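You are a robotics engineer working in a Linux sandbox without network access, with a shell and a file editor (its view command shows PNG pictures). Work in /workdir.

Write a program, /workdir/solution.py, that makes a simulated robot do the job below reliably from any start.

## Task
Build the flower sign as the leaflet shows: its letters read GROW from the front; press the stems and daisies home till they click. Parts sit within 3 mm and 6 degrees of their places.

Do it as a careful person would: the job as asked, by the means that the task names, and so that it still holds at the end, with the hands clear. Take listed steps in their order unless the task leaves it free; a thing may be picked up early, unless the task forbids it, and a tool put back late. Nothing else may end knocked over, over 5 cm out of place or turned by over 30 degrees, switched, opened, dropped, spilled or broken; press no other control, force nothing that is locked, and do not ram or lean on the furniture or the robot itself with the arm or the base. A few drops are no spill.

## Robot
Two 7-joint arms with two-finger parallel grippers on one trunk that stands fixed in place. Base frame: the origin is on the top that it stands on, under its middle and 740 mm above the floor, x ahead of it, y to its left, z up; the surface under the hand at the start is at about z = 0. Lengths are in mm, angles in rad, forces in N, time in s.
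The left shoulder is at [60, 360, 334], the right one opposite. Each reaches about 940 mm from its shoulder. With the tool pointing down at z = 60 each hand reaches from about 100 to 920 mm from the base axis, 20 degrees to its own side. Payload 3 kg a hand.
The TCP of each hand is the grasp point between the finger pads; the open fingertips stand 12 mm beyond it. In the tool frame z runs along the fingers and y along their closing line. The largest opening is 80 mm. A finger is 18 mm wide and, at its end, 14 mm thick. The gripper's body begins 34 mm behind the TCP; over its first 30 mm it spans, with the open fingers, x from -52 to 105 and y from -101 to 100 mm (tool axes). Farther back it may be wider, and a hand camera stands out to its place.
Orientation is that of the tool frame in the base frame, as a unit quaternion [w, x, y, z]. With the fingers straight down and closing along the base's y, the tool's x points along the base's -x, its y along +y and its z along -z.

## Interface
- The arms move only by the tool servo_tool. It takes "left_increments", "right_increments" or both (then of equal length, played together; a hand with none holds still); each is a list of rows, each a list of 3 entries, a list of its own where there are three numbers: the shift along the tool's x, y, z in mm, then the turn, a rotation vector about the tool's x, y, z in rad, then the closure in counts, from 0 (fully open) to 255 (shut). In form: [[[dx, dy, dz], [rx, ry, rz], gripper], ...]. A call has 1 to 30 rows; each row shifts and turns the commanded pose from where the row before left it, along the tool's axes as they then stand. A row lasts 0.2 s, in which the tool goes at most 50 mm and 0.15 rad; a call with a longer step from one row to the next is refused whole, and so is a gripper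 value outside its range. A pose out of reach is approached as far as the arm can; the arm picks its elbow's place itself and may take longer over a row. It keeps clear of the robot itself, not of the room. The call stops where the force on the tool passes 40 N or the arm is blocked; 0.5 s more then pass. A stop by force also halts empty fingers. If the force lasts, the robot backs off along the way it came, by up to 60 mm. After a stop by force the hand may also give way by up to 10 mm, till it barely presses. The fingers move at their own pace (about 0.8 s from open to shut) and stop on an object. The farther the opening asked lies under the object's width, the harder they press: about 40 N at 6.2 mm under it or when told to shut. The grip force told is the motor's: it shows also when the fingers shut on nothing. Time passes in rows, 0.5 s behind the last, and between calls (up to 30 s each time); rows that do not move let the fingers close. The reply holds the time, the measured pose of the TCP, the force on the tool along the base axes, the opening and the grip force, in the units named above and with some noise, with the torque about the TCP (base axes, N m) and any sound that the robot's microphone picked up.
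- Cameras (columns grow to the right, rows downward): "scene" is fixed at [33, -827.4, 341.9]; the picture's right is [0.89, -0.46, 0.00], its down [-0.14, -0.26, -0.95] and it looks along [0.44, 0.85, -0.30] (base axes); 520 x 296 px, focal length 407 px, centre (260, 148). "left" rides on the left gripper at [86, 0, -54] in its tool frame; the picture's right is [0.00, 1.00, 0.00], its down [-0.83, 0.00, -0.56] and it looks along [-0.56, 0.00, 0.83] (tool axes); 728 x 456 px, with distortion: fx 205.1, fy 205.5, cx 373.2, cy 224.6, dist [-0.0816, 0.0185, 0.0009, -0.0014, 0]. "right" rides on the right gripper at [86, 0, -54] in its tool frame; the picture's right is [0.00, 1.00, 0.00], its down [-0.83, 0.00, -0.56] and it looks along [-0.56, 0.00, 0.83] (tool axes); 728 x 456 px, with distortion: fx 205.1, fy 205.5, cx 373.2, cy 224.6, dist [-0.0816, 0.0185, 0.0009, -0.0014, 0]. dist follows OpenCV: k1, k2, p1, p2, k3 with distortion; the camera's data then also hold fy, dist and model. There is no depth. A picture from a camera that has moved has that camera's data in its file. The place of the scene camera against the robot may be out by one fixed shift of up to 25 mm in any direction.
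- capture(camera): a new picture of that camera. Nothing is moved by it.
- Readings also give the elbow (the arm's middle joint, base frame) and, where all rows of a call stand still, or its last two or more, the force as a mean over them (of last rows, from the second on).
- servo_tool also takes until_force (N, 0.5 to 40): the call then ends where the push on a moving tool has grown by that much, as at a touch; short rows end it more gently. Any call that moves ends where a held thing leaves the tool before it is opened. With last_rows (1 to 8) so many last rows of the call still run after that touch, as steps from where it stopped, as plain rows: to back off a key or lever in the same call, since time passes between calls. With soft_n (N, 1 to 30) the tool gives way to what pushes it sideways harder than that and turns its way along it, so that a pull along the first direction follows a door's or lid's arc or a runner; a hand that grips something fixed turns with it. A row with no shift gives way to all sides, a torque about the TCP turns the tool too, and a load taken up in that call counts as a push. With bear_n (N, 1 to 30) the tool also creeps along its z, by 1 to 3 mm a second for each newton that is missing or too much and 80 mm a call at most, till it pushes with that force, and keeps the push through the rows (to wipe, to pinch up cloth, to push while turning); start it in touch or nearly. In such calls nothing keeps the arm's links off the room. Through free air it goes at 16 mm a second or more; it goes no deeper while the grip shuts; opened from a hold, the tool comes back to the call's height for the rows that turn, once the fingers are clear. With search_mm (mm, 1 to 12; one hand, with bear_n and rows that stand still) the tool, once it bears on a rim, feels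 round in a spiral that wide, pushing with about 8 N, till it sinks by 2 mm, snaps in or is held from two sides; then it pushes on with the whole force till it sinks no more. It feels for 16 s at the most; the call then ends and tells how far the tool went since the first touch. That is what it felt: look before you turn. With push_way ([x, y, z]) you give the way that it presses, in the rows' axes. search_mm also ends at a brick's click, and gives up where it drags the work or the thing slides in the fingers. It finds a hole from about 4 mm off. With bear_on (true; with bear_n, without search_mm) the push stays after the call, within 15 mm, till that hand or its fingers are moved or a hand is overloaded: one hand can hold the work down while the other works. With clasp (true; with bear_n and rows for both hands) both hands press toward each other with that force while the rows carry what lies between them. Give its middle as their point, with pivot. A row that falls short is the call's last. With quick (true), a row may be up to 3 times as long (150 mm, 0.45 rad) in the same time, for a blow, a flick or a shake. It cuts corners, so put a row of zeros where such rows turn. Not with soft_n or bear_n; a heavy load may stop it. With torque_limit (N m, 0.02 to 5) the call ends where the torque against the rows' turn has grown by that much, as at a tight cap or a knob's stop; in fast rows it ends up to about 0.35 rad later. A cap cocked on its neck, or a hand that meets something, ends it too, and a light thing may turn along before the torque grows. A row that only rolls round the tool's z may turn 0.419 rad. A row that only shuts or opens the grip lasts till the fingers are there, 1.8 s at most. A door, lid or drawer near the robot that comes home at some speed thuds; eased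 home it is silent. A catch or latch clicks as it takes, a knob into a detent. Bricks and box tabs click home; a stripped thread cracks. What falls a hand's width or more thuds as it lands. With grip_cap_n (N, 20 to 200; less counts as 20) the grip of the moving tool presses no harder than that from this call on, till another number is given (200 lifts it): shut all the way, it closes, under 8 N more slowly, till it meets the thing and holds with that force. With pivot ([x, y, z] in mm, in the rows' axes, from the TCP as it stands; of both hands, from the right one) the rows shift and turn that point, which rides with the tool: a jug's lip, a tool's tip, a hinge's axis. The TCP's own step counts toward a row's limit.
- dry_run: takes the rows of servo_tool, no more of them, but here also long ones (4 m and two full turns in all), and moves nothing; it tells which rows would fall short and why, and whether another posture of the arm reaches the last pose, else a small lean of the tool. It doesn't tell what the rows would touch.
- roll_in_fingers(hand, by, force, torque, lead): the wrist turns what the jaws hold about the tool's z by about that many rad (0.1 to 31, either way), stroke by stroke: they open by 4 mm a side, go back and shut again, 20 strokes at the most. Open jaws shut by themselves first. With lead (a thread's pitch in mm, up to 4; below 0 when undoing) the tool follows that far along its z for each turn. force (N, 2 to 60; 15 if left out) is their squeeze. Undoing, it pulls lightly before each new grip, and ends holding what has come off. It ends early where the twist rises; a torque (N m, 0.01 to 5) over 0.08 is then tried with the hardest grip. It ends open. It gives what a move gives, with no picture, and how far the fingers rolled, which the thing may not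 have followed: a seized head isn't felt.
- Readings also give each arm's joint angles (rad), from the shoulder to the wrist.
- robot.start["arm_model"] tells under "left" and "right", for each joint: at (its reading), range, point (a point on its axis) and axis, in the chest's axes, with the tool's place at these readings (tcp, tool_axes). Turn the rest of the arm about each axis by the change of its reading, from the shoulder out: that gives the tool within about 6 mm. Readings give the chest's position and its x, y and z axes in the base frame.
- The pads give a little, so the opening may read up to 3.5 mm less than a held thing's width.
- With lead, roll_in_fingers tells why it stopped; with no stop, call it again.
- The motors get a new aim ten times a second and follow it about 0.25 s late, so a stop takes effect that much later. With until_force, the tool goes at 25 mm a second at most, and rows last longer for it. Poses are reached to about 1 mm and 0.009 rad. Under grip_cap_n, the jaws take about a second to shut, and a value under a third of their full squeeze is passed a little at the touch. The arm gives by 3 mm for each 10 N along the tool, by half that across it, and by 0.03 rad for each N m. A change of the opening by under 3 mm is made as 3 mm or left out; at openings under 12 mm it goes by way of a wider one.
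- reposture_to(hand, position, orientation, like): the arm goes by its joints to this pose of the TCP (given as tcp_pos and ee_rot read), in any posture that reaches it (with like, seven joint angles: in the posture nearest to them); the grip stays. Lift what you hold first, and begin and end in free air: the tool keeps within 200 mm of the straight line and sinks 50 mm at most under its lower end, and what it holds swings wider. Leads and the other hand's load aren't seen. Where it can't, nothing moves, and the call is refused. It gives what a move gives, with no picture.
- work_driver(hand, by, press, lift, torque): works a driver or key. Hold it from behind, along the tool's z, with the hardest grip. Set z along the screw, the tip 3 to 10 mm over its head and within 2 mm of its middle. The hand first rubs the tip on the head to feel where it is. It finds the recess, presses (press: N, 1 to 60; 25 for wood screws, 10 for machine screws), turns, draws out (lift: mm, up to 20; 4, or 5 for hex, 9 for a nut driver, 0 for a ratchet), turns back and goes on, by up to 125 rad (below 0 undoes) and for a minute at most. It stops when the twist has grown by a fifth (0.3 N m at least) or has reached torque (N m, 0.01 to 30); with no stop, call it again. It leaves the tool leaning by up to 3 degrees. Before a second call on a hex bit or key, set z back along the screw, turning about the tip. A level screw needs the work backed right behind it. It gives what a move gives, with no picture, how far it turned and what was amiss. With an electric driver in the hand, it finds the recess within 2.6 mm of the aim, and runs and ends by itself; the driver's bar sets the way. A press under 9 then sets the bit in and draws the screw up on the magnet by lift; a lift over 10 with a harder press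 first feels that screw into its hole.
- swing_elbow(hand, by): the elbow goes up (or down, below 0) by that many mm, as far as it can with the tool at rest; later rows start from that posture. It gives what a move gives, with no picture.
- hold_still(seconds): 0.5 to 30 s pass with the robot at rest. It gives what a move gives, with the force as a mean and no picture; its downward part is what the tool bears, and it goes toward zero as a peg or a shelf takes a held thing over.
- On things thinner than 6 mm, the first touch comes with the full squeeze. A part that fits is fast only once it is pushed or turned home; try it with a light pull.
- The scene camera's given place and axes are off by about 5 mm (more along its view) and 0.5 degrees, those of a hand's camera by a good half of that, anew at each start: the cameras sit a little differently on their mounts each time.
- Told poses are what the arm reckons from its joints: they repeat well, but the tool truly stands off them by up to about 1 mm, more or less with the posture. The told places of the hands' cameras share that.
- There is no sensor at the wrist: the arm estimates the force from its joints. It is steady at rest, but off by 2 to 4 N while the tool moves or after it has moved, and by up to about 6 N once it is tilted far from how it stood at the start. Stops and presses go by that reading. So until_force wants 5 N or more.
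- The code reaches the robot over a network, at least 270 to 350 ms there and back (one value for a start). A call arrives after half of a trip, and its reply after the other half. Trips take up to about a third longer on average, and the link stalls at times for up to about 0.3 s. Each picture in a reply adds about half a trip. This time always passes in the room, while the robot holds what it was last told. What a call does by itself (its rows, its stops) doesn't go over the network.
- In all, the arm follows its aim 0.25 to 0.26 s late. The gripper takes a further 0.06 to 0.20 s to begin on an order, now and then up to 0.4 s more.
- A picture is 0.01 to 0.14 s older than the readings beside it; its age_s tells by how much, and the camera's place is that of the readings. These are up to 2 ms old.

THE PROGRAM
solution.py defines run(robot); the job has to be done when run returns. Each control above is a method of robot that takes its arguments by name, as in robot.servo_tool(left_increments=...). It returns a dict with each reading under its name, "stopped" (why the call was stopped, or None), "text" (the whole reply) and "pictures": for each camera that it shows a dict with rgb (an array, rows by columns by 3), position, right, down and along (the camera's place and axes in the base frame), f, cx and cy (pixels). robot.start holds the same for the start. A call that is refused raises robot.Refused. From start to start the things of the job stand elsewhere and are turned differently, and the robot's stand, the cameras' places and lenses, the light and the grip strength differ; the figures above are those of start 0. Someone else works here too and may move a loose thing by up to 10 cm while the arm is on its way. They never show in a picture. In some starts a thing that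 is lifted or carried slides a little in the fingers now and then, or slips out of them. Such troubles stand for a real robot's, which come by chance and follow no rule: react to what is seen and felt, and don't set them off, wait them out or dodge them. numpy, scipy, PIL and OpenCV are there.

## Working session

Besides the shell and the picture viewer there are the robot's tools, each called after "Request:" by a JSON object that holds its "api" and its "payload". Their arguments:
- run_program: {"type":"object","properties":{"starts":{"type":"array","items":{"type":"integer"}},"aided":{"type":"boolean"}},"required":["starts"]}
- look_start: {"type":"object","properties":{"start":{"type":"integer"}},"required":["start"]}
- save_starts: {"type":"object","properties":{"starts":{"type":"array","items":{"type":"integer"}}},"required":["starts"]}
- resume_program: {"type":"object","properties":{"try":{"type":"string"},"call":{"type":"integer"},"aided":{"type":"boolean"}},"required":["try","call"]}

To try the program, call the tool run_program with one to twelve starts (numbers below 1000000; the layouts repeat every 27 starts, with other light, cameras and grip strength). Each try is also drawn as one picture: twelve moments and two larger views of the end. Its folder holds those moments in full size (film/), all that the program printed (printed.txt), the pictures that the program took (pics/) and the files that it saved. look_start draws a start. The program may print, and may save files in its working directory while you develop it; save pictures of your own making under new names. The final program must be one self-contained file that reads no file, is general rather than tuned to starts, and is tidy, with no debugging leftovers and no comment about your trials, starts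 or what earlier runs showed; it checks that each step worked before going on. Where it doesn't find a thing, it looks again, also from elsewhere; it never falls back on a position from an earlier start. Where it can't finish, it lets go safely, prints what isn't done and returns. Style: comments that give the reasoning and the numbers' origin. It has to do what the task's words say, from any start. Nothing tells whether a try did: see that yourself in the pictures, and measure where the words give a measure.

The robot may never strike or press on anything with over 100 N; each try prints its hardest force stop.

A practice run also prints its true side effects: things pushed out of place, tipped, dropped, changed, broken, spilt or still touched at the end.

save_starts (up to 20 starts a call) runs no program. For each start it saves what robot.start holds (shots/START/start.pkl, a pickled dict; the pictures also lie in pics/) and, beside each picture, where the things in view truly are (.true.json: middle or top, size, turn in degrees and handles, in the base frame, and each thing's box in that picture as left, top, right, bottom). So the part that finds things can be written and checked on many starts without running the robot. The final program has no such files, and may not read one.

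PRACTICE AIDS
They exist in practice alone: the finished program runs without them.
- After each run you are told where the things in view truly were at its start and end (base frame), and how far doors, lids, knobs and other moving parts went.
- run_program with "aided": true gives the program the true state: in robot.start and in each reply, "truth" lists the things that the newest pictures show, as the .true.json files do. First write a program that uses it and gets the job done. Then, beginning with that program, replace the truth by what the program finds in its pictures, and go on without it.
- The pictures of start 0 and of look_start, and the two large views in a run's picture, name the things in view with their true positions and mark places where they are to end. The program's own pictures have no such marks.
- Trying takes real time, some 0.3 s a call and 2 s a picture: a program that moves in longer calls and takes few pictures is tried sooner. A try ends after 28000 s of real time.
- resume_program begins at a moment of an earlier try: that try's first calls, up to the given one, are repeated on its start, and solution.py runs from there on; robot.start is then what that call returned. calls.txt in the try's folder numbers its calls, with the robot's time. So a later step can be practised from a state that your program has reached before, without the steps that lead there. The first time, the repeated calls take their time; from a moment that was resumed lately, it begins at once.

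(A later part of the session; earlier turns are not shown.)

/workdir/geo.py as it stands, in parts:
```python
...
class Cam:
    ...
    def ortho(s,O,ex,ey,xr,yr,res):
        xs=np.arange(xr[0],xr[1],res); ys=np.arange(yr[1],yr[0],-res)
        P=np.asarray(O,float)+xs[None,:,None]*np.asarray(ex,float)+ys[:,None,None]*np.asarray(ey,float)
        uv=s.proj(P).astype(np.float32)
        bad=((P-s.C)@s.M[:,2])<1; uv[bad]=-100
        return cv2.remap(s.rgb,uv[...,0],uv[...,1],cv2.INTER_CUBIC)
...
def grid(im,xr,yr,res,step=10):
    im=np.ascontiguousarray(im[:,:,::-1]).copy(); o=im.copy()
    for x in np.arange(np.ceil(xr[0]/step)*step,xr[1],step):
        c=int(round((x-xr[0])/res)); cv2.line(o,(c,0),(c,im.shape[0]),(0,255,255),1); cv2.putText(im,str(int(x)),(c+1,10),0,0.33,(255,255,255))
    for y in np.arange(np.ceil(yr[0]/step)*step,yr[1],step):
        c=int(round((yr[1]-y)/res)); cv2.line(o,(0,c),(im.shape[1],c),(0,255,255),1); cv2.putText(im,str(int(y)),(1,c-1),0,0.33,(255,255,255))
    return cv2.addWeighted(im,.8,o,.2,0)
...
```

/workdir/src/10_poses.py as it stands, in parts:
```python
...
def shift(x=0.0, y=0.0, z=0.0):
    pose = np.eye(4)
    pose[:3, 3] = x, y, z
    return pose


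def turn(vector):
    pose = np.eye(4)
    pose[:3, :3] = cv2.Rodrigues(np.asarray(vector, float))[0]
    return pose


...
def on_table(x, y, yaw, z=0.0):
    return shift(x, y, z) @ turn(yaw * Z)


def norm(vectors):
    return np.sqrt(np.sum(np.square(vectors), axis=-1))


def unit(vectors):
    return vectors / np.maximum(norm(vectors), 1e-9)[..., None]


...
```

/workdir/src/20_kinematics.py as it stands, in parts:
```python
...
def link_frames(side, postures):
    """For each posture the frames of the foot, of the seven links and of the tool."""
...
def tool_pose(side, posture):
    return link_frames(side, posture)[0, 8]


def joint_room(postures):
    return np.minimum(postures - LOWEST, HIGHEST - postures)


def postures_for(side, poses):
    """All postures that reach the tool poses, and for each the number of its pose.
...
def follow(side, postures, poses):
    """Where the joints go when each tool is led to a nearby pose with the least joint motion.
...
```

View /workdir/v/a.png

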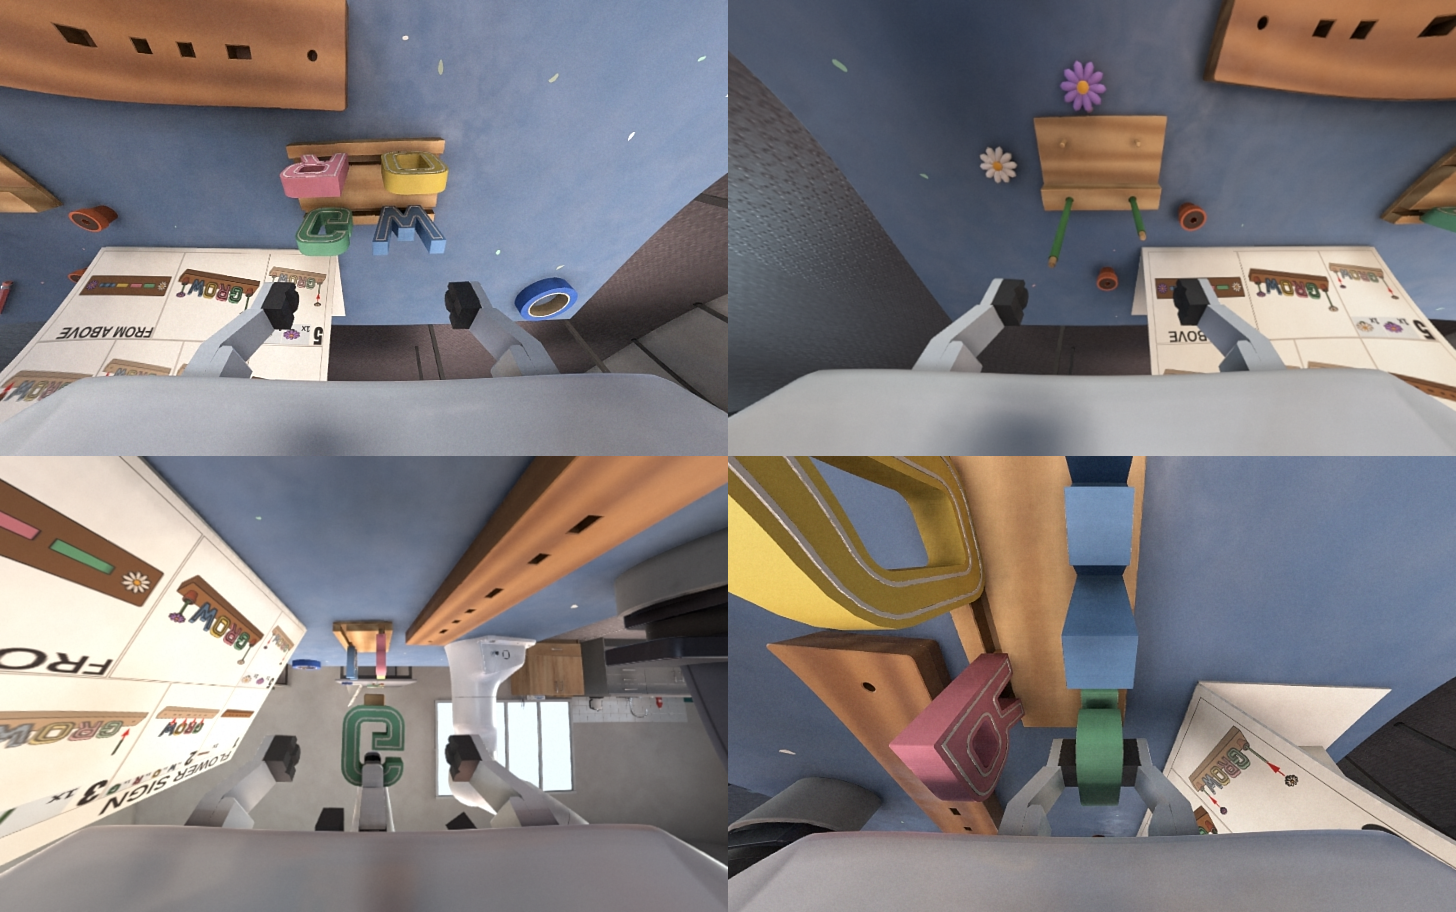

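```bash
cd /workdir; python3 - <<'EOF'
import pickle,cv2,numpy as np
from geo import *
P=pickle.load(open('runs/008_start0/pics.pkl','rb'))
Q=pickle.load(open('runs/004_start0/pics.pkl','rb'))
cal=np.array([0.9,0.19,-5.42,*np.radians([-.31,-.08,.06])])
out=[]
for p in (Q['flowers'],P['f0'],P['d0'],P['p0']):
    c=Cam(p,cal); print(p['side'],c.C)
    row=[]
    for z in (9,28):
        row.append(grid(c.ortho([320,-265,z],[0,-1,0],[1,0,0],(-90,90),(-70,70),0.5),(-90,90),(-70,70),0.5,20))
    out.append(np.vstack(row))
cv2.imwrite('v/a.png',np.hstack(out))
cv2.imwrite('v/b.png',np.vstack([np.hstack([P['f0']['rgb'],P['d0']['rgb']]),np.hstack([P['p0']['rgb'],P['lf3']['rgb']])])[:,:,::-1])
EOF
```

```text
Traceback (most recent call last):
  File "<stdin>", line 8, in <module>
KeyError: 'side'
```

View /workdir/v/a.png

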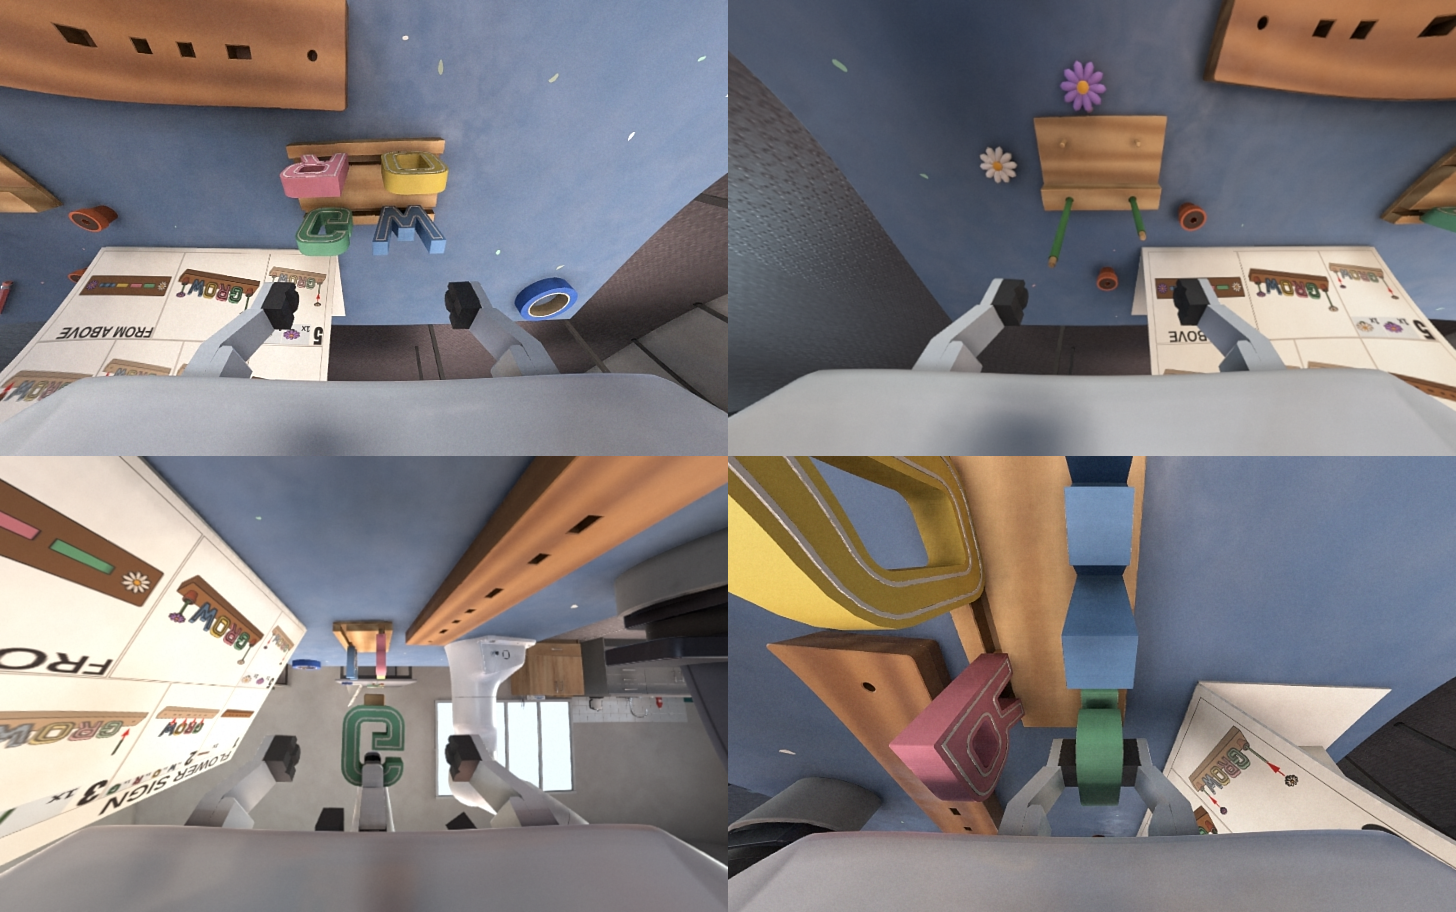

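View /workdir/v/b.png

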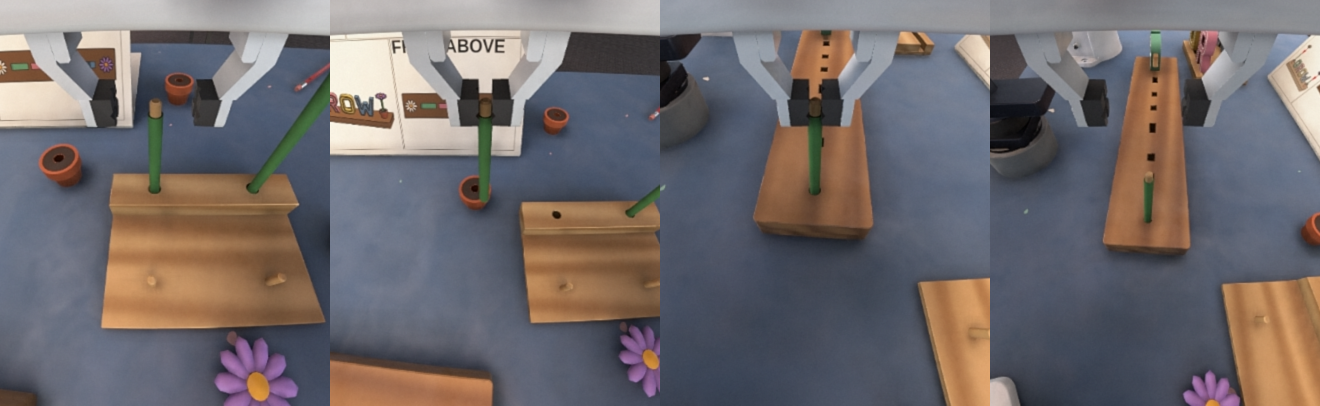

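```bash
cd /workdir; python3 - <<'EOF'
import pickle,cv2,numpy as np
from geo import *
P=pickle.load(open('runs/008_start0/pics.pkl','rb'))
Q=pickle.load(open('runs/010_start0/pics.pkl','rb'))
cal=np.array([0.9,0.19,-5.42,*np.radians([-.31,-.08,.06])])
out=[]
for p in (Q['Spre'],P['f0']):
    c=Cam(p,cal); print(c.C)
    row=[]
    for z in (8,28):
        row.append(grid(c.ortho([320,-265,z],[0,-1,0],[1,0,0],(-90,90),(-70,70),0.4),(-90,90),(-70,70),0.4,20))
    out.append(np.hstack(row))
cv2.imwrite('v/a.png',np.vstack(out))
EOF
```

```text
[ 272.63510484 -223.66979095  166.59886799]
[ 270.50955005 -263.89284798  239.58746927]
```

View /workdir/v/a.png

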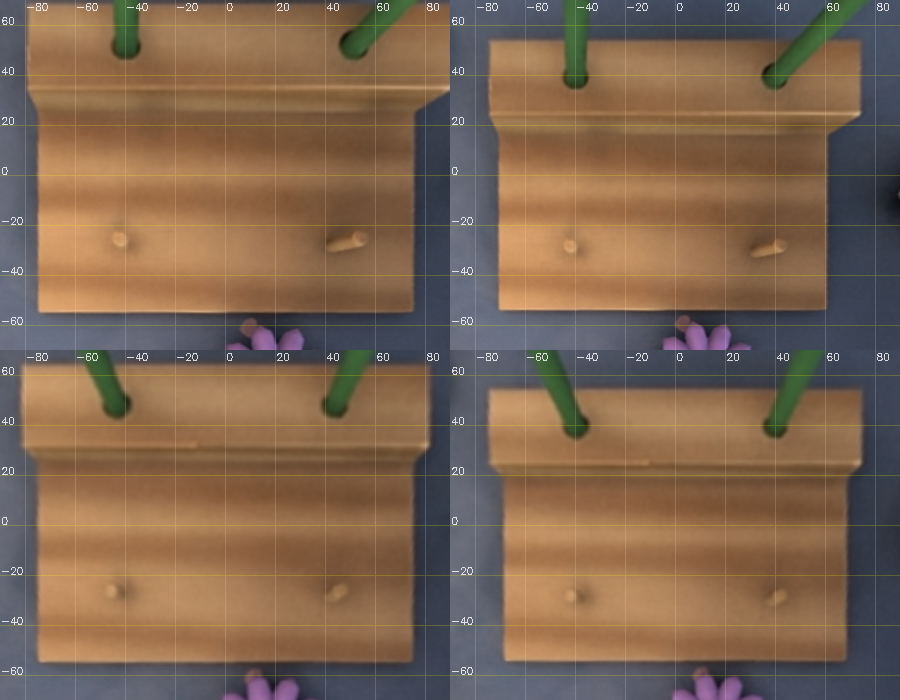

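```bash
cd /workdir/src && cat > 30_room.py <<'EOF'
# --------------------------------------------------------------------------------------------
# Clearances. A box is a pose whose axes are as long as its half sides; a ball is (x, y, z, r).
# --------------------------------------------------------------------------------------------

FAR = 40.0  # gaps wider than this are not told apart


def boxes(*spans):
    """Boxes from their spans (x0, x1, y0, y1, z0, z1)."""
    spans = np.reshape(np.array(spans, float), (-1, 3, 2))
    return np.reshape([shift(*s.mean(axis=1)) @ np.diag([*(s[:, 1] - s[:, 0]) / 2, 1]) for s in spans], (-1, 4, 4))


def ball_gaps(balls, solids):
    """Gaps (..., box, ball) between balls (..., ball, 4) and boxes (..., box, 4, 4)."""
    halves = norm(np.swapaxes(solids[..., :3, :3], -1, -2))[..., None, :]
    local = (balls[..., None, :, :3] - solids[..., None, :3, 3]) @ (solids[..., :3, :3] / halves)
    return norm(np.maximum(np.abs(local) - halves, 0)) - balls[..., None, :, 3]


def box_gaps(moving, fixed):
    """For each set of boxes in moving the least gap to the fixed ones, by separating axes."""
    hulls = np.concatenate([moving[..., :3, 3], norm(norm(moving[..., :3, :3]))[..., None]], axis=-1)
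    case, j, i = np.nonzero(ball_gaps(hulls, fixed) < FAR)
    a, b = moving[case, i, :3], fixed[j, :3]
    edges = np.concatenate([a[..., :3], b[..., :3]], axis=2)
    ways = unit(edges.transpose(0, 2, 1))
    axes = unit(np.concatenate([ways, np.cross(ways[:, :3, None], ways[:, None, 3:]).reshape(-1, 9, 3)], axis=1))
    gaps = np.abs(axes @ (a - b)[..., 3:])[..., 0] - np.abs(axes @ edges).sum(axis=2)
    least = np.full(len(moving), FAR)
    np.minimum.at(least, case, np.where(norm(axes) > 0.5, gaps, -np.inf).max(axis=1))
    return least


# The gripper in its tool frame, measured from the other hand's pictures: the body in two steps,
# the small box opposite the camera, the camera and its stalk.
PALM = boxes((-22, 22, -101, 101, -50, -34), (-30, 30, -101, 101, -110, -50), (-52, -28, -16, 16, -82, -46),
             (75, 111, -20, 20, -83, -48), (30, 75, -15, 15, -100, -72))
# Balls that cover the links, each in its link's frame: (link, x, y, z, r).
LIMBS = np.array([
    (0, 0, 0, 60, 75), (0, -60, 0, 60, 70), (0, 0, 0, 10, 78),
    (1, 0, -80, 0, 55), (1, 0, -30, 0, 60), (1, 0, 0, -60, 57), (1, 0, 0, -120, 57), (1, 0, 0, -170, 57),
    (2, 0, 0, 30, 60), (2, 0, 0, 80, 55), (2, 0, -60, 20, 57), (2, 0, -120, 0, 57), (2, 0, -170, 0, 57),
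    (3, 0, 0, -60, 50), (3, 0, 0, -100, 57), (3, 82, 60, 0, 52), (3, 82, 20, 0, 55),
    (4, 0, 0, 20, 55), (4, 0, 0, 60, 52), (4, -82, 95, 0, 57), (4, -82, 60, 0, 55),
    (5, 0, 55, 0, 55), (5, 0, 75, 0, 50), (5, 0, 0, -220, 57), (5, 0, 50, -180, 50), (5, 0, 80, -140, 30),
    (5, 0, 88, -95, 30), (5, 0, 95, -50, 30),
    (6, 0, 0, 10, 48), (6, 88, 30, 0, 48), (6, 88, -10, 0, 48),
    (7, 0, 0, 70, 44), (7, 0, -40, 70, 25), (7, 0, -70, 70, 22)], float)
LINK = LIMBS[:, 0].astype(int)
# The camera mast between the arms: its foot, its arm and its pole, which leans back by 0.225 rad.
MAST_BALLS = np.array([(0, 0, z, 52) for z in (10, 45, 75)], float)
MAST = np.concatenate([boxes((-125, 80, -28, 28, 90, 120)),
                       shift(z=110) @ turn(-0.225 * Y) @ boxes((-25, 25, -25, 25, 0, 800))])
TABLE = boxes((-1500, 1500, -1500, 1500, -100, 0))

# Least gaps asked for, in mm. The robot guards itself with a few mm, so the first is a bit more.
SELF_GAP, ARM_GAP, TRAVEL_GAP, WORK_GAP = 9.0, 15.0, 16.0, 1.5


def hand_boxes(opening):
    """The gripper at an opening. A finger is 14 mm thick at its end and 26 mm at its root."""
    y = opening / 2
    fingers = boxes((-10, 10, y, y + 16, -5, 12), (-10, 10, y, y + 26, -34, -5),
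                    (-10, 10, -y - 16, -y, -5, 12), (-10, 10, -y - 26, -y, -34, -5))
    return np.concatenate([PALM, fingers])


def limb_balls(frames):
    middles = (frames[:, LINK, :3, :3] @ LIMBS[:, 1:4, None])[..., 0] + frames[:, LINK, :3, 3]
    return np.concatenate([middles, np.broadcast_to(LIMBS[:, 4:], (len(frames), len(LIMBS), 1))], axis=2)


def gaps_between(balls, others):
    return norm(balls[..., :, None, :3] - others[..., None, :, :3]) - balls[..., :, None, 3] - others[..., None, :, 3]


class Room:
    """What one arm has to keep clear of: the things on the table and the rest of the robot."""

    def __init__(self, side, things, other_posture, other_hand):
        self.side = side
        self.things = np.concatenate([TABLE, *things])
        frames = link_frames(OTHER[side], other_posture)
        self.balls = np.concatenate([limb_balls(frames)[0], MAST_BALLS])
        self.solids = np.concatenate([frames[0, 8] @ other_hand, MAST])

    def hand_gap(self, poses, hand):
        """The gap from the hand's boxes to the things, at each tool pose."""
        return box_gaps(np.asarray(poses)[:, None] @ hand, self.things)

    def arm_slack(self, postures, hand):
        """By how much each posture keeps more than the least gaps, that of hand to things aside."""
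        frames = link_frames(self.side, postures)
        balls, hand = limb_balls(frames), frames[:, 8, None] @ hand
        moving = balls[:, LINK >= 2]
        robot = [gaps_between(balls[:, LINK <= 2], balls[:, LINK >= 5]), gaps_between(moving, self.balls),
                 ball_gaps(balls[:, LINK <= 5], hand), ball_gaps(self.balls, hand), ball_gaps(moving, self.solids)]
        own = np.min([gaps.min(axis=(1, 2)) for gaps in robot] + [box_gaps(hand, self.solids)], axis=0)
        return np.minimum(own - SELF_GAP, ball_gaps(moving, self.things).min(axis=(1, 2)) - ARM_GAP)

    def travel_slack(self, postures, hand):
        poses = link_frames(self.side, postures)[:, 8]
        return np.minimum(self.arm_slack(postures, hand), self.hand_gap(poses, hand) - TRAVEL_GAP)


EOF
cat > 40_kit.py <<'EOF'
# --------------------------------------------------------------------------------------------
# The kit, measured from calibrated pictures. Every frame has z up and its origin at the bottom
# middle (of a letter's body, not its tenons). On plinth and letters x runs the way GROW reads.
# --------------------------------------------------------------------------------------------

PLINTH_TOP = 28.0
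STEM_FOOT = 13.0  # height of the floor of a stem's hole
STEM_RADIUS, TIP_RADIUS, TIP_LENGTH = 4.0, 3.0, 8.0
TENON = 11.0
LETTER_HEIGHT, LETTER_DEPTH = 75.0, 18.0
POT_HEIGHT = 28.0

# A grasp: the tool's pose in the part's frame, the part's width there, and how awkward it is.
Grasp = namedtuple("Grasp", "pose width cost")


def grasps_at(point, width, leans, cost=0.0, spin=0.0):
    """Grasps from above that close along y and lean by so many degrees, the camera's side up."""
    return [Grasp(shift(*point) @ turn(spin * Z) @ turn(np.radians(lean) * Y) @ DOWN, width, cost) for lean in leans]


def spins(count):
    return np.array([turn(2 * np.pi * i / count * Z) for i in range(count)])


class Thing:
    """Something on the table, with the boxes that hold it and its pose once that is known."""

    def __init__(self, name, solids):
        self.name, self.solids = name, solids
        self.pose = None


class Part(Thing):
    """A thing to fit. Its seat is its place in the plinth's frame; spins leave it looking the same."""

    def __init__(self, name, kind, solids, seat, grasps, spin_count, entry):
        super().__init__(name, solids)
        self.kind, self.seat, self.grasps, self.spins = kind, seat, grasps, spins(spin_count)
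        self.entry = entry  # how far over its seat the part first meets what it goes into or onto
        self.fitted = False


def letter(name, x, half_width, holds, symmetric):
    """holds: points (x, z) on the strokes, each with the way out of the outline there, in degrees."""
    grasps = []
    for (gx, gz), out, cost in holds:
        leans = out + np.arange(-45, 46, 15)
        grasps += grasps_at((gx, 0, gz), LETTER_DEPTH, leans, cost)
        if not symmetric:
            grasps += grasps_at((gx, 0, gz), LETTER_DEPTH, -leans, cost, spin=np.pi)
    solids = boxes((-half_width, half_width, -9, 9, -TENON, LETTER_HEIGHT))
    return Part(name, "letter", solids, shift(x, 0, PLINTH_TOP), grasps, 2 if symmetric else 1, TENON)


def stem(name, x, length):
    # 20 mm under the top the pads are on the green part, and the palm is 14 mm over the tip.
    grasps = grasps_at((0, 0, length - 20), 2 * STEM_RADIUS, range(-30, 61, 15))
    part = Part(name, "stem", boxes((-4, 4, -4, 4, 0, length)), shift(x, 0, STEM_FOOT), grasps, 24,
                PLINTH_TOP - STEM_FOOT)
    part.length = length
    return part


def pot(name, on):
    grasps = grasps_at((0, 0, 25), 35.0, (-15, 0, 15, 30)) + grasps_at((4.2, 0, 28.2), 35.0, (45,))
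    return Part(name, "pot", boxes((-17, 17, -17, 17, 0, POT_HEIGHT)), shift(on.seat[0, 3], 0, PLINTH_TOP), grasps, 24,
                STEM_FOOT + on.length - PLINTH_TOP)


def daisy(name, on):
    grasps = grasps_at((0, 0, 15), 46.0, (0,)) + grasps_at((0, 0, 17), 46.0, (-15, 15, 30, 45))
    return Part(name, "daisy", boxes((-22, 22, -22, 22, 0, 17)), on.seat @ shift(z=on.length - TIP_LENGTH), grasps, 20,
                TIP_LENGTH)


class Kit:
    def __init__(self):
        self.plinth = Thing("plinth", boxes((-205, 205, -45, 45, 0, PLINTH_TOP)))
        self.letter_holder = Thing("letter holder", boxes((-90, 90, -55, 55, 0, 21)))
        self.flower_holder = Thing("flower holder", boxes(
            (-75, 75, -55, 55, 0, 8), (-75, 75, 25, 55, 0, 28), (-45, -39, -31, -25, 0, 28), (39, 45, -31, -25, 0, 28)))
        # The leaflet's board rises at 60 degrees to 265 mm; its stand is 40 mm deep behind that.
        self.leaflet = Thing("leaflet", np.concatenate([
            shift(y=-97) @ turn(np.radians(60) * X) @ boxes((-210, 210, 0, 306, -30, 0)),
            boxes((-210, 210, 56, 97, 0, 265))]))
        self.letters = [
            letter("G", -108.0, 29.0, [((0, 66), 0, 0)], False),
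            letter("R", -40.5, 27.5, [((0, 66), 0, 0)], False),
            letter("O", 28.0, 29.0, [((0, 66), 0, 0)], True),
            letter("W", 103.0, 37.5, [((0, 45), 0, 0), ((28, 64), 0, 0.3), ((-28, 64), 0, 0.3)], True)]
        self.stems = [stem("long stem", -175.0, 133.0), stem("short stem", 175.0, 98.0)]
        self.pots = [pot("pot for the long stem", self.stems[0]), pot("pot for the short stem", self.stems[1])]
        self.daisies = [daisy("white daisy", self.stems[0]), daisy("purple daisy", self.stems[1])]
        self.parts = self.letters + self.stems + self.pots + self.daisies  # in the leaflet's order
        self.things = [self.plinth, self.letter_holder, self.flower_holder, self.leaflet] + self.parts

    def solids(self, but=()):
        return [thing.pose @ thing.solids for thing in self.things if thing.pose is not None and thing not in but]


EOF
cat > 50_reach.py <<'EOF'
# --------------------------------------------------------------------------------------------
# Choosing postures and the ways between them.
# --------------------------------------------------------------------------------------------

JOINT_MARGIN = 0.05  # rad kept from a joint's end
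# A station: the tool's pose at the work, and the free pose and posture from which it goes there.
Station = namedtuple("Station", "cost choice work hover posture")


def posture_cost(side, postures):
    """Low for joints well inside their ranges and an elbow that is up."""
    cramped = np.maximum(0, 1 - joint_room(postures) / 0.45) ** 2
    elbow = link_frames(side, postures)[:, 4, 2, 3]
    return cramped.sum(axis=1) + np.maximum(0, 600 - elbow) / 400


def best_station(room, works, hovers, costs, hand, load, now):
    """The best of several straight ways from a hover pose to a work pose, or None.

    The hand's gaps to the things are the caller's business. Postures are tried in the order of
    their cost, a few at a time, as checking one takes far longer than finding it.
    """
    if not len(works):
        return None
    postures, choice = postures_for(room.side, works)
    cost = costs[choice] + posture_cost(room.side, postures) + 0.04 * norm(postures - now)
    order = np.argsort(cost)
    order = order[joint_room(postures[order]).min(axis=1) > JOINT_MARGIN]
    best = None
    for batch in np.split(order, [n for n in (12, 48, 150, 400, 800, 1600) if n < len(order)]):
        if not len(batch) or best is not None and cost[batch[0]] > best.cost - 0.1:
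            break
        slack = room.arm_slack(postures[batch], hand)
        batch, slack = batch[slack > 0], slack[slack > 0]
        way, cramp = postures[batch], 0 * slack
        for part in (0.5, 1.0):
            if not len(batch):
                break
            way, arrived = follow(room.side, way, (1 - part) * works[choice[batch]] + part * hovers[choice[batch]])
            slack = np.minimum(slack, room.arm_slack(way, np.concatenate([hand, load])))
            cramp = np.maximum(cramp, posture_cost(room.side, way) - posture_cost(room.side, postures[batch]))
            keep = arrived & (slack > 0) & (joint_room(way).min(axis=1) > JOINT_MARGIN)
            batch, way, slack, cramp = batch[keep], way[keep], slack[keep], cramp[keep]
        if len(batch):
            total = cost[batch] + cramp + np.maximum(0, 1 - slack / 20)
            i = np.argmin(total)
            if best is None or total[i] < best.cost:
                k = choice[batch[i]]
                best = Station(total[i], k, works[k], hovers[k], way[i])
    return best


EOF
cd /workdir; cat > truthkit.py <<'EOF'
import json, pickle
def layout_truth(s):
    T={}
    for c in ['scene','left','right']:
        for t in json.load(open(f'/workdir/shots/{s}/pics/000_{c}.true.json'))['things']:
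            T[(t['name'],tuple(t['centre']))]=t
    return list(T.values())
def set_truth(kit,things,fill=True):
    g=lambda n:[t for t in things if t['name']==n]
    def P(t,dz=0): return on_table(t['centre'][0],t['centre'][1],np.radians(t['yaw']),t['foot_top_z'][0]+dz)
    for th,n in ((kit.plinth,'sign plinth'),(kit.letter_holder,'letter holder'),(kit.flower_holder,'flower holder'),(kit.leaflet,'leaflet'),(kit.stems[0],'long stem'),(kit.stems[1],'short stem')):
        if g(n): th.pose=P(g(n)[0])
    for th,n in zip(kit.letters,('gee','ar','oh','double-u')):
        if g(n+' letter'): th.pose=P(g(n+' letter')[0]); th.pose[2,3]=g(n+' letter')[0]['centre'][2]-32
    for ths,n in ((kit.pots,'little pot'),(kit.daisies,'daisy head')):
        for th,t in zip(ths,g(n)): th.pose=P(t)
    if fill:
        if kit.letter_holder.pose is None: kit.letter_holder.pose=kit.letters[1].pose@shift(47,35,-21)
        if kit.letters[2].pose is None: kit.letters[2].pose=kit.letter_holder.pose@shift(-47,-35,21)
        if kit.flower_holder.pose is None and kit.stems[0].pose is not None: kit.flower_holder.pose=kit.stems[0].pose@shift(-40,-40,-8)
        if kit.stems[0].pose is None and kit.flower_holder.pose is not None:
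            kit.stems[0].pose=kit.flower_holder.pose@shift(40,40,8); kit.stems[1].pose=kit.flower_holder.pose@shift(-40,40,8)
EOF
cat > t_reach.py <<'EOF'
import time,glob,sys
exec(''.join(open(f).read() for f in sorted(glob.glob('src/[1-5]0*.py')))+open('truthkit.py').read())
np.set_printoptions(precision=2,suppress=True,linewidth=200)
def parks(side):
    s=1 if side=='left' else -1
    return [np.array([a,-0.3,0,1.6,0,1.8,0])*1. for a in (-0.6,-1.4,-2.2)]
NOLOAD=np.zeros((0,4,4))
def station(kit,part,side,pose,g,holding,park):
    room=Room(side,kit.solids(but=[part]),park,hand_boxes(40))
    hand=hand_boxes(min(80,g.width+22)); load=inv(g.pose)@part.solids
    works=pose@part.spins@g.pose
    gap=np.minimum(room.hand_gap(works,hand),room.hand_gap(shift(z=25)@works,hand))
    cost=np.maximum(0,1-gap/8)*.5+g.cost+0.8*np.arccos(np.clip(-works[:,2,2],-1,1))
    hov=works.copy(); done=np.zeros(len(works),bool)
    for h in (45,70,95,120,150,180):
        H=shift(z=h)@works; ok=(room.hand_gap(H,np.concatenate([hand,load]))>TRAVEL_GAP+2)&~done
        hov[ok]=H[ok]; done|=ok
    k=done&(gap>WORK_GAP)
    return best_station(room,works[k],hov[k],cost[k],hand,load,np.array([0,0,0,2,0,1,0]))
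if __name__=='__main__':
  print([tool_pose(s,q)[:3,3] for s in SIDES for q in parks(s)])
  for s in (map(int,sys.argv[1:]) if sys.argv[1:] else range(27)):
    kit=Kit(); set_truth(kit,layout_truth(s)); t0=time.time(); out=[]
    for part in kit.parts:
        res={}
        goal=kit.plinth.pose@part.seat
        for side in SIDES:
            pk=[];pl=[]
            for g in part.grasps:
                a=station(kit,part,side,part.pose,g,0,parks(side)[0]) if part.pose is not None else Station(0,0,0,0,0)
                b=None
                for park in parks(side)[:2 if part.kind=='letter' else 1]:
                    c=station(kit,part,side,goal,g,1,park)
                    if c and (b is None or c.cost<b.cost): b=c
                pk.append(a.cost if a else 99); pl.append(b.cost if b else 99)
            res[side]=(np.array(pk),np.array(pl))
        d=min((res[x][0]+res[x][1]).min() for x in SIDES)
        sd=min(SIDES,key=lambda x:(res[x][0]+res[x][1]).min()); gi=np.argmin(res[sd][0]+res[sd][1])
        lean=np.degrees(np.arcsin(part.grasps[gi].pose[2,0]))
        if d<50: out.append('%s %s%.0f %.1f'%(part.name[0]+part.name[-1] if len(part.name)>1 else part.name,sd[0],lean,d))
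        else: out.append('%s **pick %.1f/%.1f place %.1f/%.1f**'%(part.name[:9],*[res[x][i].min() for i in (0,1) for x in SIDES]))
        part.pose=goal
    print(s,' | '.join(out),'%.0fs'%(time.time()-t0),flush=True)
EOF
export OMP_NUM_THREADS=1; python3 t_reach.py
```

```text
[array([414.81, 602.74, 639.32]), array([133.07, 783.64, 639.32]), array([-193.  ,  707.57,  639.32]), array([ 414.81, -602.74,  639.32]), array([ 133.07, -783.64,  639.32]), array([-193.  , -707.57,  639.32])]Traceback (most recent call last):
  File "/workdir/t_reach.py", line 30, in <module>
    a=station(kit,part,side,part.pose,g,0,parks(side)[0]) if part.pose is not None else Station(0,0,0,0,0)
      ~~~~~~~^^^^^^^^^^^^^^^^^^^^^^^^^^^^^^^^^^^^^^^^^^^^
  File "/workdir/t_reach.py", line 9, in station
    room=Room(side,kit.solids(but=[part]),park,hand_boxes(40))
  File "<string>", line 261, in __init__
  File "<string>", line 247, in limb_balls
ValueError: all the input array dimensions except for the concatenation axis must match exactly, but along dimension 0, the array at index 0 has size 34 and the array at index 1 has size 1
```

```bash
cd /workdir; python3 - <<'EOF'
s=open('src/30_room.py').read()
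s=s.replace("""    middles = (frames[:, LINK, :3, :3] @ LIMBS[:, 1:4, None])[..., 0] + frames[:, LINK, :3, 3]
""","""    frames = frames[:, LINK]
    middles = (frames[..., :3, :3] @ LIMBS[:, 1:4, None])[..., 0] + frames[..., :3, 3]
""")
open('src/30_room.py','w').write(s)
EOF
export OMP_NUM_THREADS=1; timeout 560 python3 t_reach.py
```

```text
[array([414.81, 602.74, 639.32]), array([133.07, 783.64, 639.32]), array([-193.  ,  707.57,  639.32]), array([ 414.81, -602.74,  639.32]), array([ 133.07, -783.64,  639.32]), array([-193.  , -707.57,  639.32])]
0 G r0 0.4 | R r0 0.2 | O r0 1.2 | W l0 1.4 | lm r-15 0.9 | sm l0 0.3 | pm r45 2.1 | pm l45 1.9 | wy r0 0.9 | py l0 0.7 9s
1 G l0 1.0 | R l0 1.5 | O l15 1.7 | W l15 2.1 | lm l0 0.2 | sm r0 0.4 | pm l45 2.4 | pot for t **pick 0.5/0.4 place 0.9/99.0** | wy r0 0.8 | py r-15 1.8 10s
2 G l15 1.2 | R r0 0.7 | O l0 0.7 | W l0 0.2 | lm r0 0.6 | sm l0 0.2 | pot for t **pick 99.0/99.0 place 1.6/1.5** | pm r45 1.8 | wy r0 0.6 | py l0 0.5 8s
3 G r-15 2.5 | R r-30 1.8 | O l30 1.5 | W l0 1.8 | lm r-15 1.0 | sm l0 0.2 | pm l45 2.8 | pm r45 1.7 | wy r-15 1.2 | py l0 0.7 8s
4 G l15 1.1 | R l15 1.7 | O l30 2.7 | W **pick 0.1/99.0 place 99.0/2.5** | lm r0 0.2 | sm l60 2.1 | pm r45 1.7 | pm l45 2.2 | wy r0 0.8 | py r45 1.3 6s
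5 G r0 0.4 | R r0 0.6 | O l0 1.2 | W l0 0.7 | lm r0 0.6 | sm l0 0.7 | pm r45 2.3 | pm r45 2.1 | wy l15 2.4 | py l0 0.6 8s
6 G l0 0.7 | R l15 1.0 | O l15 1.5 | W l30 2.7 | lm l0 0.2 | sm l0 1.2 | pm r45 1.8 | pm l45 1.7 | wy r0 0.5 | py l30 1.9 7s
7 G l0 1.4 | R l15 2.1 | O l0 1.9 | W l45 1.9 | lm l0 0.1 | sm r0 0.4 | pm r45 2.1 | pm l45 1.0 | wy r0 0.5 | py r0 0.4 6s
8 G **pick 99.0/99.0 place 0.1/1.5** | R **pick 99.0/99.0 place 0.5/99.0** | O l15 1.5 | W l0 0.5 | lm r30 1.3 | sm r30 1.0 | pm r45 2.5 | pm r45 1.6 | wy r30 1.8 | py r15 1.3 7s
9 G r0 1.5 | R r45 2.4 | O r-15 1.4 | W l30 1.3 | lm r0 1.0 | sm r0 0.3 | pm r45 3.0 | pm l45 1.5 | wy r0 1.0 | py r0 0.5 9s
10 G r-15 1.2 | R r0 0.6 | O l0 1.2 | W l0 0.9 | lm r0 0.8 | sm l0 0.3 | pm r45 2.5 | pm l45 2.0 | wy r0 0.7 | py l0 0.6 8s
11 G r-15 1.2 | R r-15 1.1 | O l0 1.3 | W l0 0.7 | lm l30 1.6 | sm l0 0.2 | pot for t **pick 1.8/1.1 place 1.6/1.5** | pm r45 1.8 | wy r0 0.5 | py l0 0.5 8s
12 G l0 2.1 | R **pick 1.0/99.0 place 1.2/0.8** | O l30 1.4 | W l15 1.0 | lm r-15 1.2 | sm r0 0.1 | pm l45 1.8 | pm r45 2.0 | wy l30 1.8 | py r0 0.9 6s
13 G l0 0.6 | R l0 0.7 | O l0 0.7 | W l0 0.2 | lm r0 0.3 | sm l0 0.0 | pm l45 2.1 | pm l45 1.7 | wy r0 1.0 | py r0 0.5 5s
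14 G r0 0.5 | R r0 0.4 | O r0 0.9 | W r0 1.3 | lm r0 0.3 | sm r0 1.0 | pm l45 3.1 | pm r45 2.2 | wy r0 0.5 | py r0 1.1 7s
15 G l0 1.7 | R l45 2.8 | O l30 1.5 | W l15 0.9 | lm l30 1.4 | sm r0 0.1 | pot for t **pick 2.5/1.8 place 1.0/99.0** | pm l45 0.7 | white dai **pick 99.0/99.0 place 0.7/1.0** | py r0 0.5 6s
16 G l15 1.1 | R r0 0.6 | O l0 1.1 | W l0 0.3 | lm r15 1.1 | sm l0 0.2 | pot for t **pick 0.1/0.1 place 1.3/1.5** | pm r45 1.9 | white dai **pick 99.0/99.0 place 0.7/0.1** | py l0 1.2 7s
17 G r0 0.4 | R r0 0.6 | O r15 1.8 | W l0 0.9 | lm r0 0.2 | sm l0 0.6 | pot for t **pick 0.6/0.8 place 1.2/1.2** | pot for t **pick 0.1/0.1 place 1.3/1.4** | white dai **pick 99.0/99.0 place 0.5/0.0** | py l-15 1.0 8s
18 G l-15 2.1 | R **pick 0.7/99.0 place 1.9/1.3** | O l30 1.7 | W l15 1.2 | lm l30 1.5 | sm r0 0.1 | pm l45 1.9 | pm l45 0.7 | wy l30 1.8 | py r0 0.6 6s
19 G r15 1.3 | R l0 2.0 | O l15 0.9 | W l0 0.4 | lm r0 0.3 | sm l0 0.0 | pm l45 2.4 | pot for t **pick 99.0/99.0 place 0.8/1.0** | wy r0 0.9 | py l0 0.5 6s
20 G **pick 0.4/99.0 place 99.0/99.0** | R l-45 3.9 | O l30 1.8 | W l15 1.2 | lm l45 1.7 | sm r0 0.1 | pm l45 2.0 | pm l45 0.7 | wy r30 2.6 | py r0 0.0 5s
21 G r0 0.7 | R r0 0.2 | O r0 0.1 | W r0 0.2 | lm r-15 1.0 | sm r0 0.4 | pm l45 1.6 | pm l45 2.1 | wy l0 0.4 | py l0 1.7 6s
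22 G l0 0.8 | R l15 1.8 | O l0 1.3 | W r0 0.7 | lm r30 1.2 | sm r0 0.5 | pm r45 1.6 | pm r45 1.4 | wy r15 1.5 | py l0 0.0 5s
23 G r0 0.5 | R r15 2.5 | O l45 3.0 | W l0 0.8 | lm r30 1.5 | sm l0 0.4 | pot for t **pick 0.2/0.7 place 99.0/99.0** | pm l45 2.5 | wy r-15 1.1 | py l-15 1.6 9s
24 G r0 0.2 | R r0 0.1 | O r0 0.1 | W r0 0.2 | lm r0 0.8 | sm r0 0.4 | pm r45 2.3 | pm l45 1.4 | wy l0 0.6 | py l0 0.8 6s
25 G l-15 2.6 | R **pick 0.7/99.0 place 99.0/1.1** | O l45 2.1 | W l30 1.3 | lm r30 1.5 | sm r0 0.2 | pm l45 1.8 | pm l45 2.4 | wy r-15 1.8 | py r0 0.0 6s
26 G l0 1.4 | R l30 1.4 | O l15 1.0 | W l0 0.3 | lm r30 1.4 | sm l0 0.2 | pm l45 3.0 | pot for t **pick 0.2/0.2 place 0.8/0.8** | wy r-15 1.3 | py l0 0.5 9s
```

```bash
cd /workdir; cat > t_dbg.py <<'EOF'
from t_reach import *
for s,idx in ((16,8),(15,8),(17,8),(19,7),(2,6),(8,0),(8,1)):
    kit=Kit(); set_truth(kit,layout_truth(s))
    for p in kit.parts[:idx]: p.pose=kit.plinth.pose@p.seat
    part=kit.parts[idx]; print('==',s,part.name,part.pose[:3,3])
    for side in SIDES:
        room=Room(side,kit.solids(but=[part]),parks(side)[0],hand_boxes(40))
        for g in part.grasps:
            hand=hand_boxes(min(80,g.width+22)); works=part.pose@part.spins@g.pose
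            gap=room.hand_gap(works,hand); mg=box_gaps(works[:,None]@hand,MAST)
            Q,n=postures_for(side,works); sl=room.arm_slack(Q,hand) if len(Q) else np.array([-99])
            print('  ',side[0],'lean %.0f'%np.degrees(np.arcsin(g.pose[2,0])),'gap %.1f mast %.1f both %.1f'%(gap.max(),mg.max(),np.minimum(gap+8,mg).max()),len(Q),'slack %.1f'%sl.max(),end=';')
        print()
EOF
python3 t_dbg.py; python3 - <<'EOF'
import cv2,numpy as np
ims=[cv2.resize(cv2.imread(f'/workdir/shots/{s}/pics/000_scene.png'),(640,400)) for s in (8,19,2,22)]
cv2.imwrite('/workdir/v/a.png',np.vstack([np.hstack(ims[:2]),np.hstack(ims[2:])]))
EOF
```

```text
== 16 white daisy [150. -13.   0.]
   l lean 0 gap 3.0 mast 17.0 both 5.7 1194 slack 8.0;   l lean -15 gap 2.8 mast 33.1 both -5.3 1235 slack 20.2;   l lean 15 gap 2.8 mast 12.6 both 6.3 1279 slack 3.6;   l lean 30 gap 1.6 mast 19.3 both -3.8 1036 slack -2.4;   l lean 45 gap 1.4 mast 32.1 both -4.4 839 slack -5.4;
   r lean 0 gap 3.0 mast 17.0 both 5.7 1304 slack 8.0;   r lean -15 gap 2.8 mast 33.1 both -5.3 1310 slack 20.2;   r lean 15 gap 2.8 mast 12.6 both 6.3 1372 slack 3.6;   r lean 30 gap 1.6 mast 19.3 both -3.8 1048 slack -2.4;   r lean 45 gap 1.4 mast 32.1 both -4.4 875 slack -5.4;
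== 15 white daisy [ 305. -136.  -10.]
   l lean 0 gap -7.0 mast 40.0 both 1.0 531 slack 31.0;   l lean -15 gap -7.2 mast 40.0 both 0.8 671 slack 31.0;   l lean 15 gap -7.2 mast 40.0 both 0.8 703 slack 31.0;   l lean 30 gap -8.4 mast 40.0 both -0.4 1001 slack 31.0;   l lean 45 gap -8.6 mast 40.0 both -0.6 812 slack 31.0;
   r lean 0 gap -7.0 mast 40.0 both 1.0 1425 slack 31.0;   r lean -15 gap -7.2 mast 40.0 both 0.8 1274 slack 31.0;   r lean 15 gap -7.2 mast 40.0 both 0.8 1344 slack 31.0;   r lean 30 gap -8.4 mast 40.0 both -0.4 1228 slack 31.0;   r lean 45 gap -8.6 mast 40.0 both -0.6 1059 slack 31.0;
== 17 white daisy [ 378. -416.   -1.]
   l lean 0 gap -5.5 mast 40.0 both 2.5 0 slack -99.0;   l lean -15 gap -3.4 mast 40.0 both 4.6 25 slack 31.0;   l lean 15 gap -3.4 mast 40.0 both 4.6 24 slack 31.0;   l lean 30 gap -2.7 mast 40.0 both 5.3 79 slack 31.0;   l lean 45 gap -3.5 mast 40.0 both 4.5 159 slack 28.8;
   r lean 0 gap -5.5 mast 40.0 both 2.5 1362 slack 31.0;   r lean -15 gap -3.4 mast 40.0 both 4.6 1445 slack 31.0;   r lean 15 gap -3.4 mast 40.0 both 4.6 1529 slack 31.0;   r lean 30 gap -2.7 mast 40.0 both 5.3 1358 slack 31.0;   r lean 45 gap -3.5 mast 40.0 both 4.5 1110 slack 31.0;
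== 19 pot for the short stem [124. -10.   0.]
   l lean -15 gap 10.8 mast 7.3 both 4.6 1500 slack -1.7;   l lean 0 gap 13.0 mast -8.0 both -8.0 1452 slack -17.0;   l lean 15 gap 10.8 mast -7.0 both -7.0 1557 slack -16.0;   l lean 30 gap 9.6 mast -0.9 both -0.9 1243 slack -9.9;   l lean 45 gap 12.6 mast 17.2 both 11.0 986 slack -0.0;
   r lean -15 gap 10.8 mast 7.3 both 4.6 1562 slack -1.7;   r lean 0 gap 13.0 mast -8.0 both -8.0 1635 slack -17.0;   r lean 15 gap 10.8 mast -7.0 both -7.0 1637 slack -16.0;   r lean 30 gap 9.6 mast -0.9 both -0.9 1258 slack -9.9;   r lean 45 gap 12.6 mast 17.2 both 11.0 971 slack -0.0;
== 2 pot for the long stem [104.  54.   0.]
   l lean -15 gap 10.8 mast 8.7 both 8.5 1654 slack -0.3;   l lean 0 gap 13.0 mast -3.3 both -3.3 1773 slack -13.5;   l lean 15 gap 10.8 mast 5.8 both 5.8 1768 slack -17.4;   l lean 30 gap 9.6 mast 6.8 both 6.8 1291 slack -2.2;   l lean 45 gap 12.6 mast 11.1 both 10.7 1027 slack 2.1;
   r lean -15 gap 10.8 mast 8.7 both 8.5 1364 slack -0.3;   r lean 0 gap 13.0 mast -3.3 both -3.3 1202 slack -13.5;   r lean 15 gap 10.8 mast 5.8 both 5.8 1382 slack -17.4;   r lean 30 gap 9.6 mast 6.8 both 6.8 1308 slack -2.2;   r lean 45 gap 12.6 mast 11.1 both 10.7 996 slack 2.1;
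== 8 G [173. -29.  21.]
   l lean -45 gap 9.0 mast -17.0 both -17.0 21 slack -26.0;   l lean -30 gap 13.0 mast -14.6 both -14.6 21 slack -23.6;   l lean -15 gap 15.7 mast -5.9 both -5.9 20 slack -14.9;   l lean 0 gap 15.7 mast 1.0 both 1.0 20 slack -8.0;   l lean 15 gap 15.7 mast 3.0 both 3.0 64 slack -6.0;   l lean 30 gap 4.8 mast 5.6 both 5.6 80 slack -3.4;   l lean 45 gap -13.2 mast 8.1 both -5.2 95 slack -0.9;   l lean 45 gap 9.0 mast -17.0 both -17.0 37 slack -26.0;   l lean 30 gap 13.0 mast -14.6 both -14.6 34 slack -23.6;   l lean 15 gap 15.7 mast -5.9 both -5.9 33 slack -14.9;   l lean 0 gap 15.7 mast 1.0 both 1.0 33 slack -8.0;   l lean -15 gap 8.6 mast 3.0 both 3.0 68 slack -6.0;   l lean -30 gap -22.9 mast 5.6 both -14.9 83 slack -3.4;   l lean -45 gap -28.1 mast 8.1 both -20.1 95 slack -0.9;
   r lean -45 gap 9.0 mast -17.0 both -17.0 35 slack -26.0;   r lean -30 gap 13.0 mast -14.6 both -14.6 56 slack -23.6;   r lean -15 gap 15.7 mast -5.9 both -5.9 107 slack -14.9;   r lean 0 gap 15.7 mast 1.0 both 1.0 52 slack -8.0;   r lean 15 gap 15.7 mast 3.0 both 3.0 35 slack -6.0;   r lean 30 gap 4.8 mast 5.6 both 5.6 35 slack -3.4;   r lean 45 gap -13.2 mast 8.1 both -5.2 35 slack -0.9;   r lean 45 gap 9.0 mast -17.0 both -17.0 40 slack -26.0;   r lean 30 gap 13.0 mast -14.6 both -14.6 61 slack -23.6;   r lean 15 gap 15.7 mast -5.9 both -5.9 103 slack -14.9;   r lean 0 gap 15.7 mast 1.0 both 1.0 52 slack -8.0;   r lean -15 gap 8.6 mast 3.0 both 3.0 29 slack -6.0;   r lean -30 gap -22.9 mast 5.6 both -14.9 26 slack -3.4;   r lean -45 gap -28.1 mast 8.1 both -20.1 25 slack -0.9;
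== 8 R [110.   3.  21.]
   l lean -45 gap -28.5 mast -12.9 both -20.5 59 slack -21.9;   l lean -30 gap -21.7 mast -14.0 both -14.0 79 slack -23.0;   l lean -15 gap 8.6 mast -15.0 both -15.0 81 slack -24.0;   l lean 0 gap 32.4 mast -15.7 both -15.7 45 slack -24.7;   l lean 15 gap 40.0 mast -20.3 both -20.3 29 slack -29.3;   l lean 30 gap 40.0 mast -28.0 both -28.0 31 slack -37.0;   l lean 45 gap 40.0 mast -36.3 both -36.3 36 slack -45.3;   l lean 45 gap -11.8 mast -12.9 both -12.9 64 slack -21.9;   l lean 30 gap 4.8 mast -14.0 both -14.0 72 slack -23.0;   l lean 15 gap 22.0 mast -15.0 both -15.0 79 slack -24.0;   l lean 0 gap 32.4 mast -15.7 both -15.7 36 slack -24.7;   l lean -15 gap 40.0 mast -20.3 both -20.3 17 slack -29.3;   l lean -30 gap 40.0 mast -28.0 both -28.0 20 slack -37.0;   l lean -45 gap 21.5 mast -36.3 both -36.3 22 slack -45.3;
   r lean -45 gap -28.5 mast -12.9 both -20.5 28 slack -21.9;   r lean -30 gap -21.7 mast -14.0 both -14.0 29 slack -23.0;   r lean -15 gap 8.6 mast -15.0 both -15.0 28 slack -24.0;   r lean 0 gap 32.4 mast -15.7 both -15.7 48 slack -24.7;   r lean 15 gap 40.0 mast -20.3 both -20.3 104 slack -29.3;   r lean 30 gap 40.0 mast -28.0 both -28.0 53 slack -37.0;   r lean 45 gap 40.0 mast -36.3 both -36.3 45 slack -45.3;   r lean 45 gap -11.8 mast -12.9 both -12.9 36 slack -21.9;   r lean 30 gap 4.8 mast -14.0 both -14.0 34 slack -23.0;   r lean 15 gap 22.0 mast -15.0 both -15.0 30 slack -24.0;   r lean 0 gap 32.4 mast -15.7 both -15.7 48 slack -24.7;   r lean -15 gap 40.0 mast -20.3 both -20.3 95 slack -29.3;   r lean -30 gap 40.0 mast -28.0 both -28.0 56 slack -37.0;   r lean -45 gap 21.5 mast -36.3 both -36.3 48 slack -45.3;
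```

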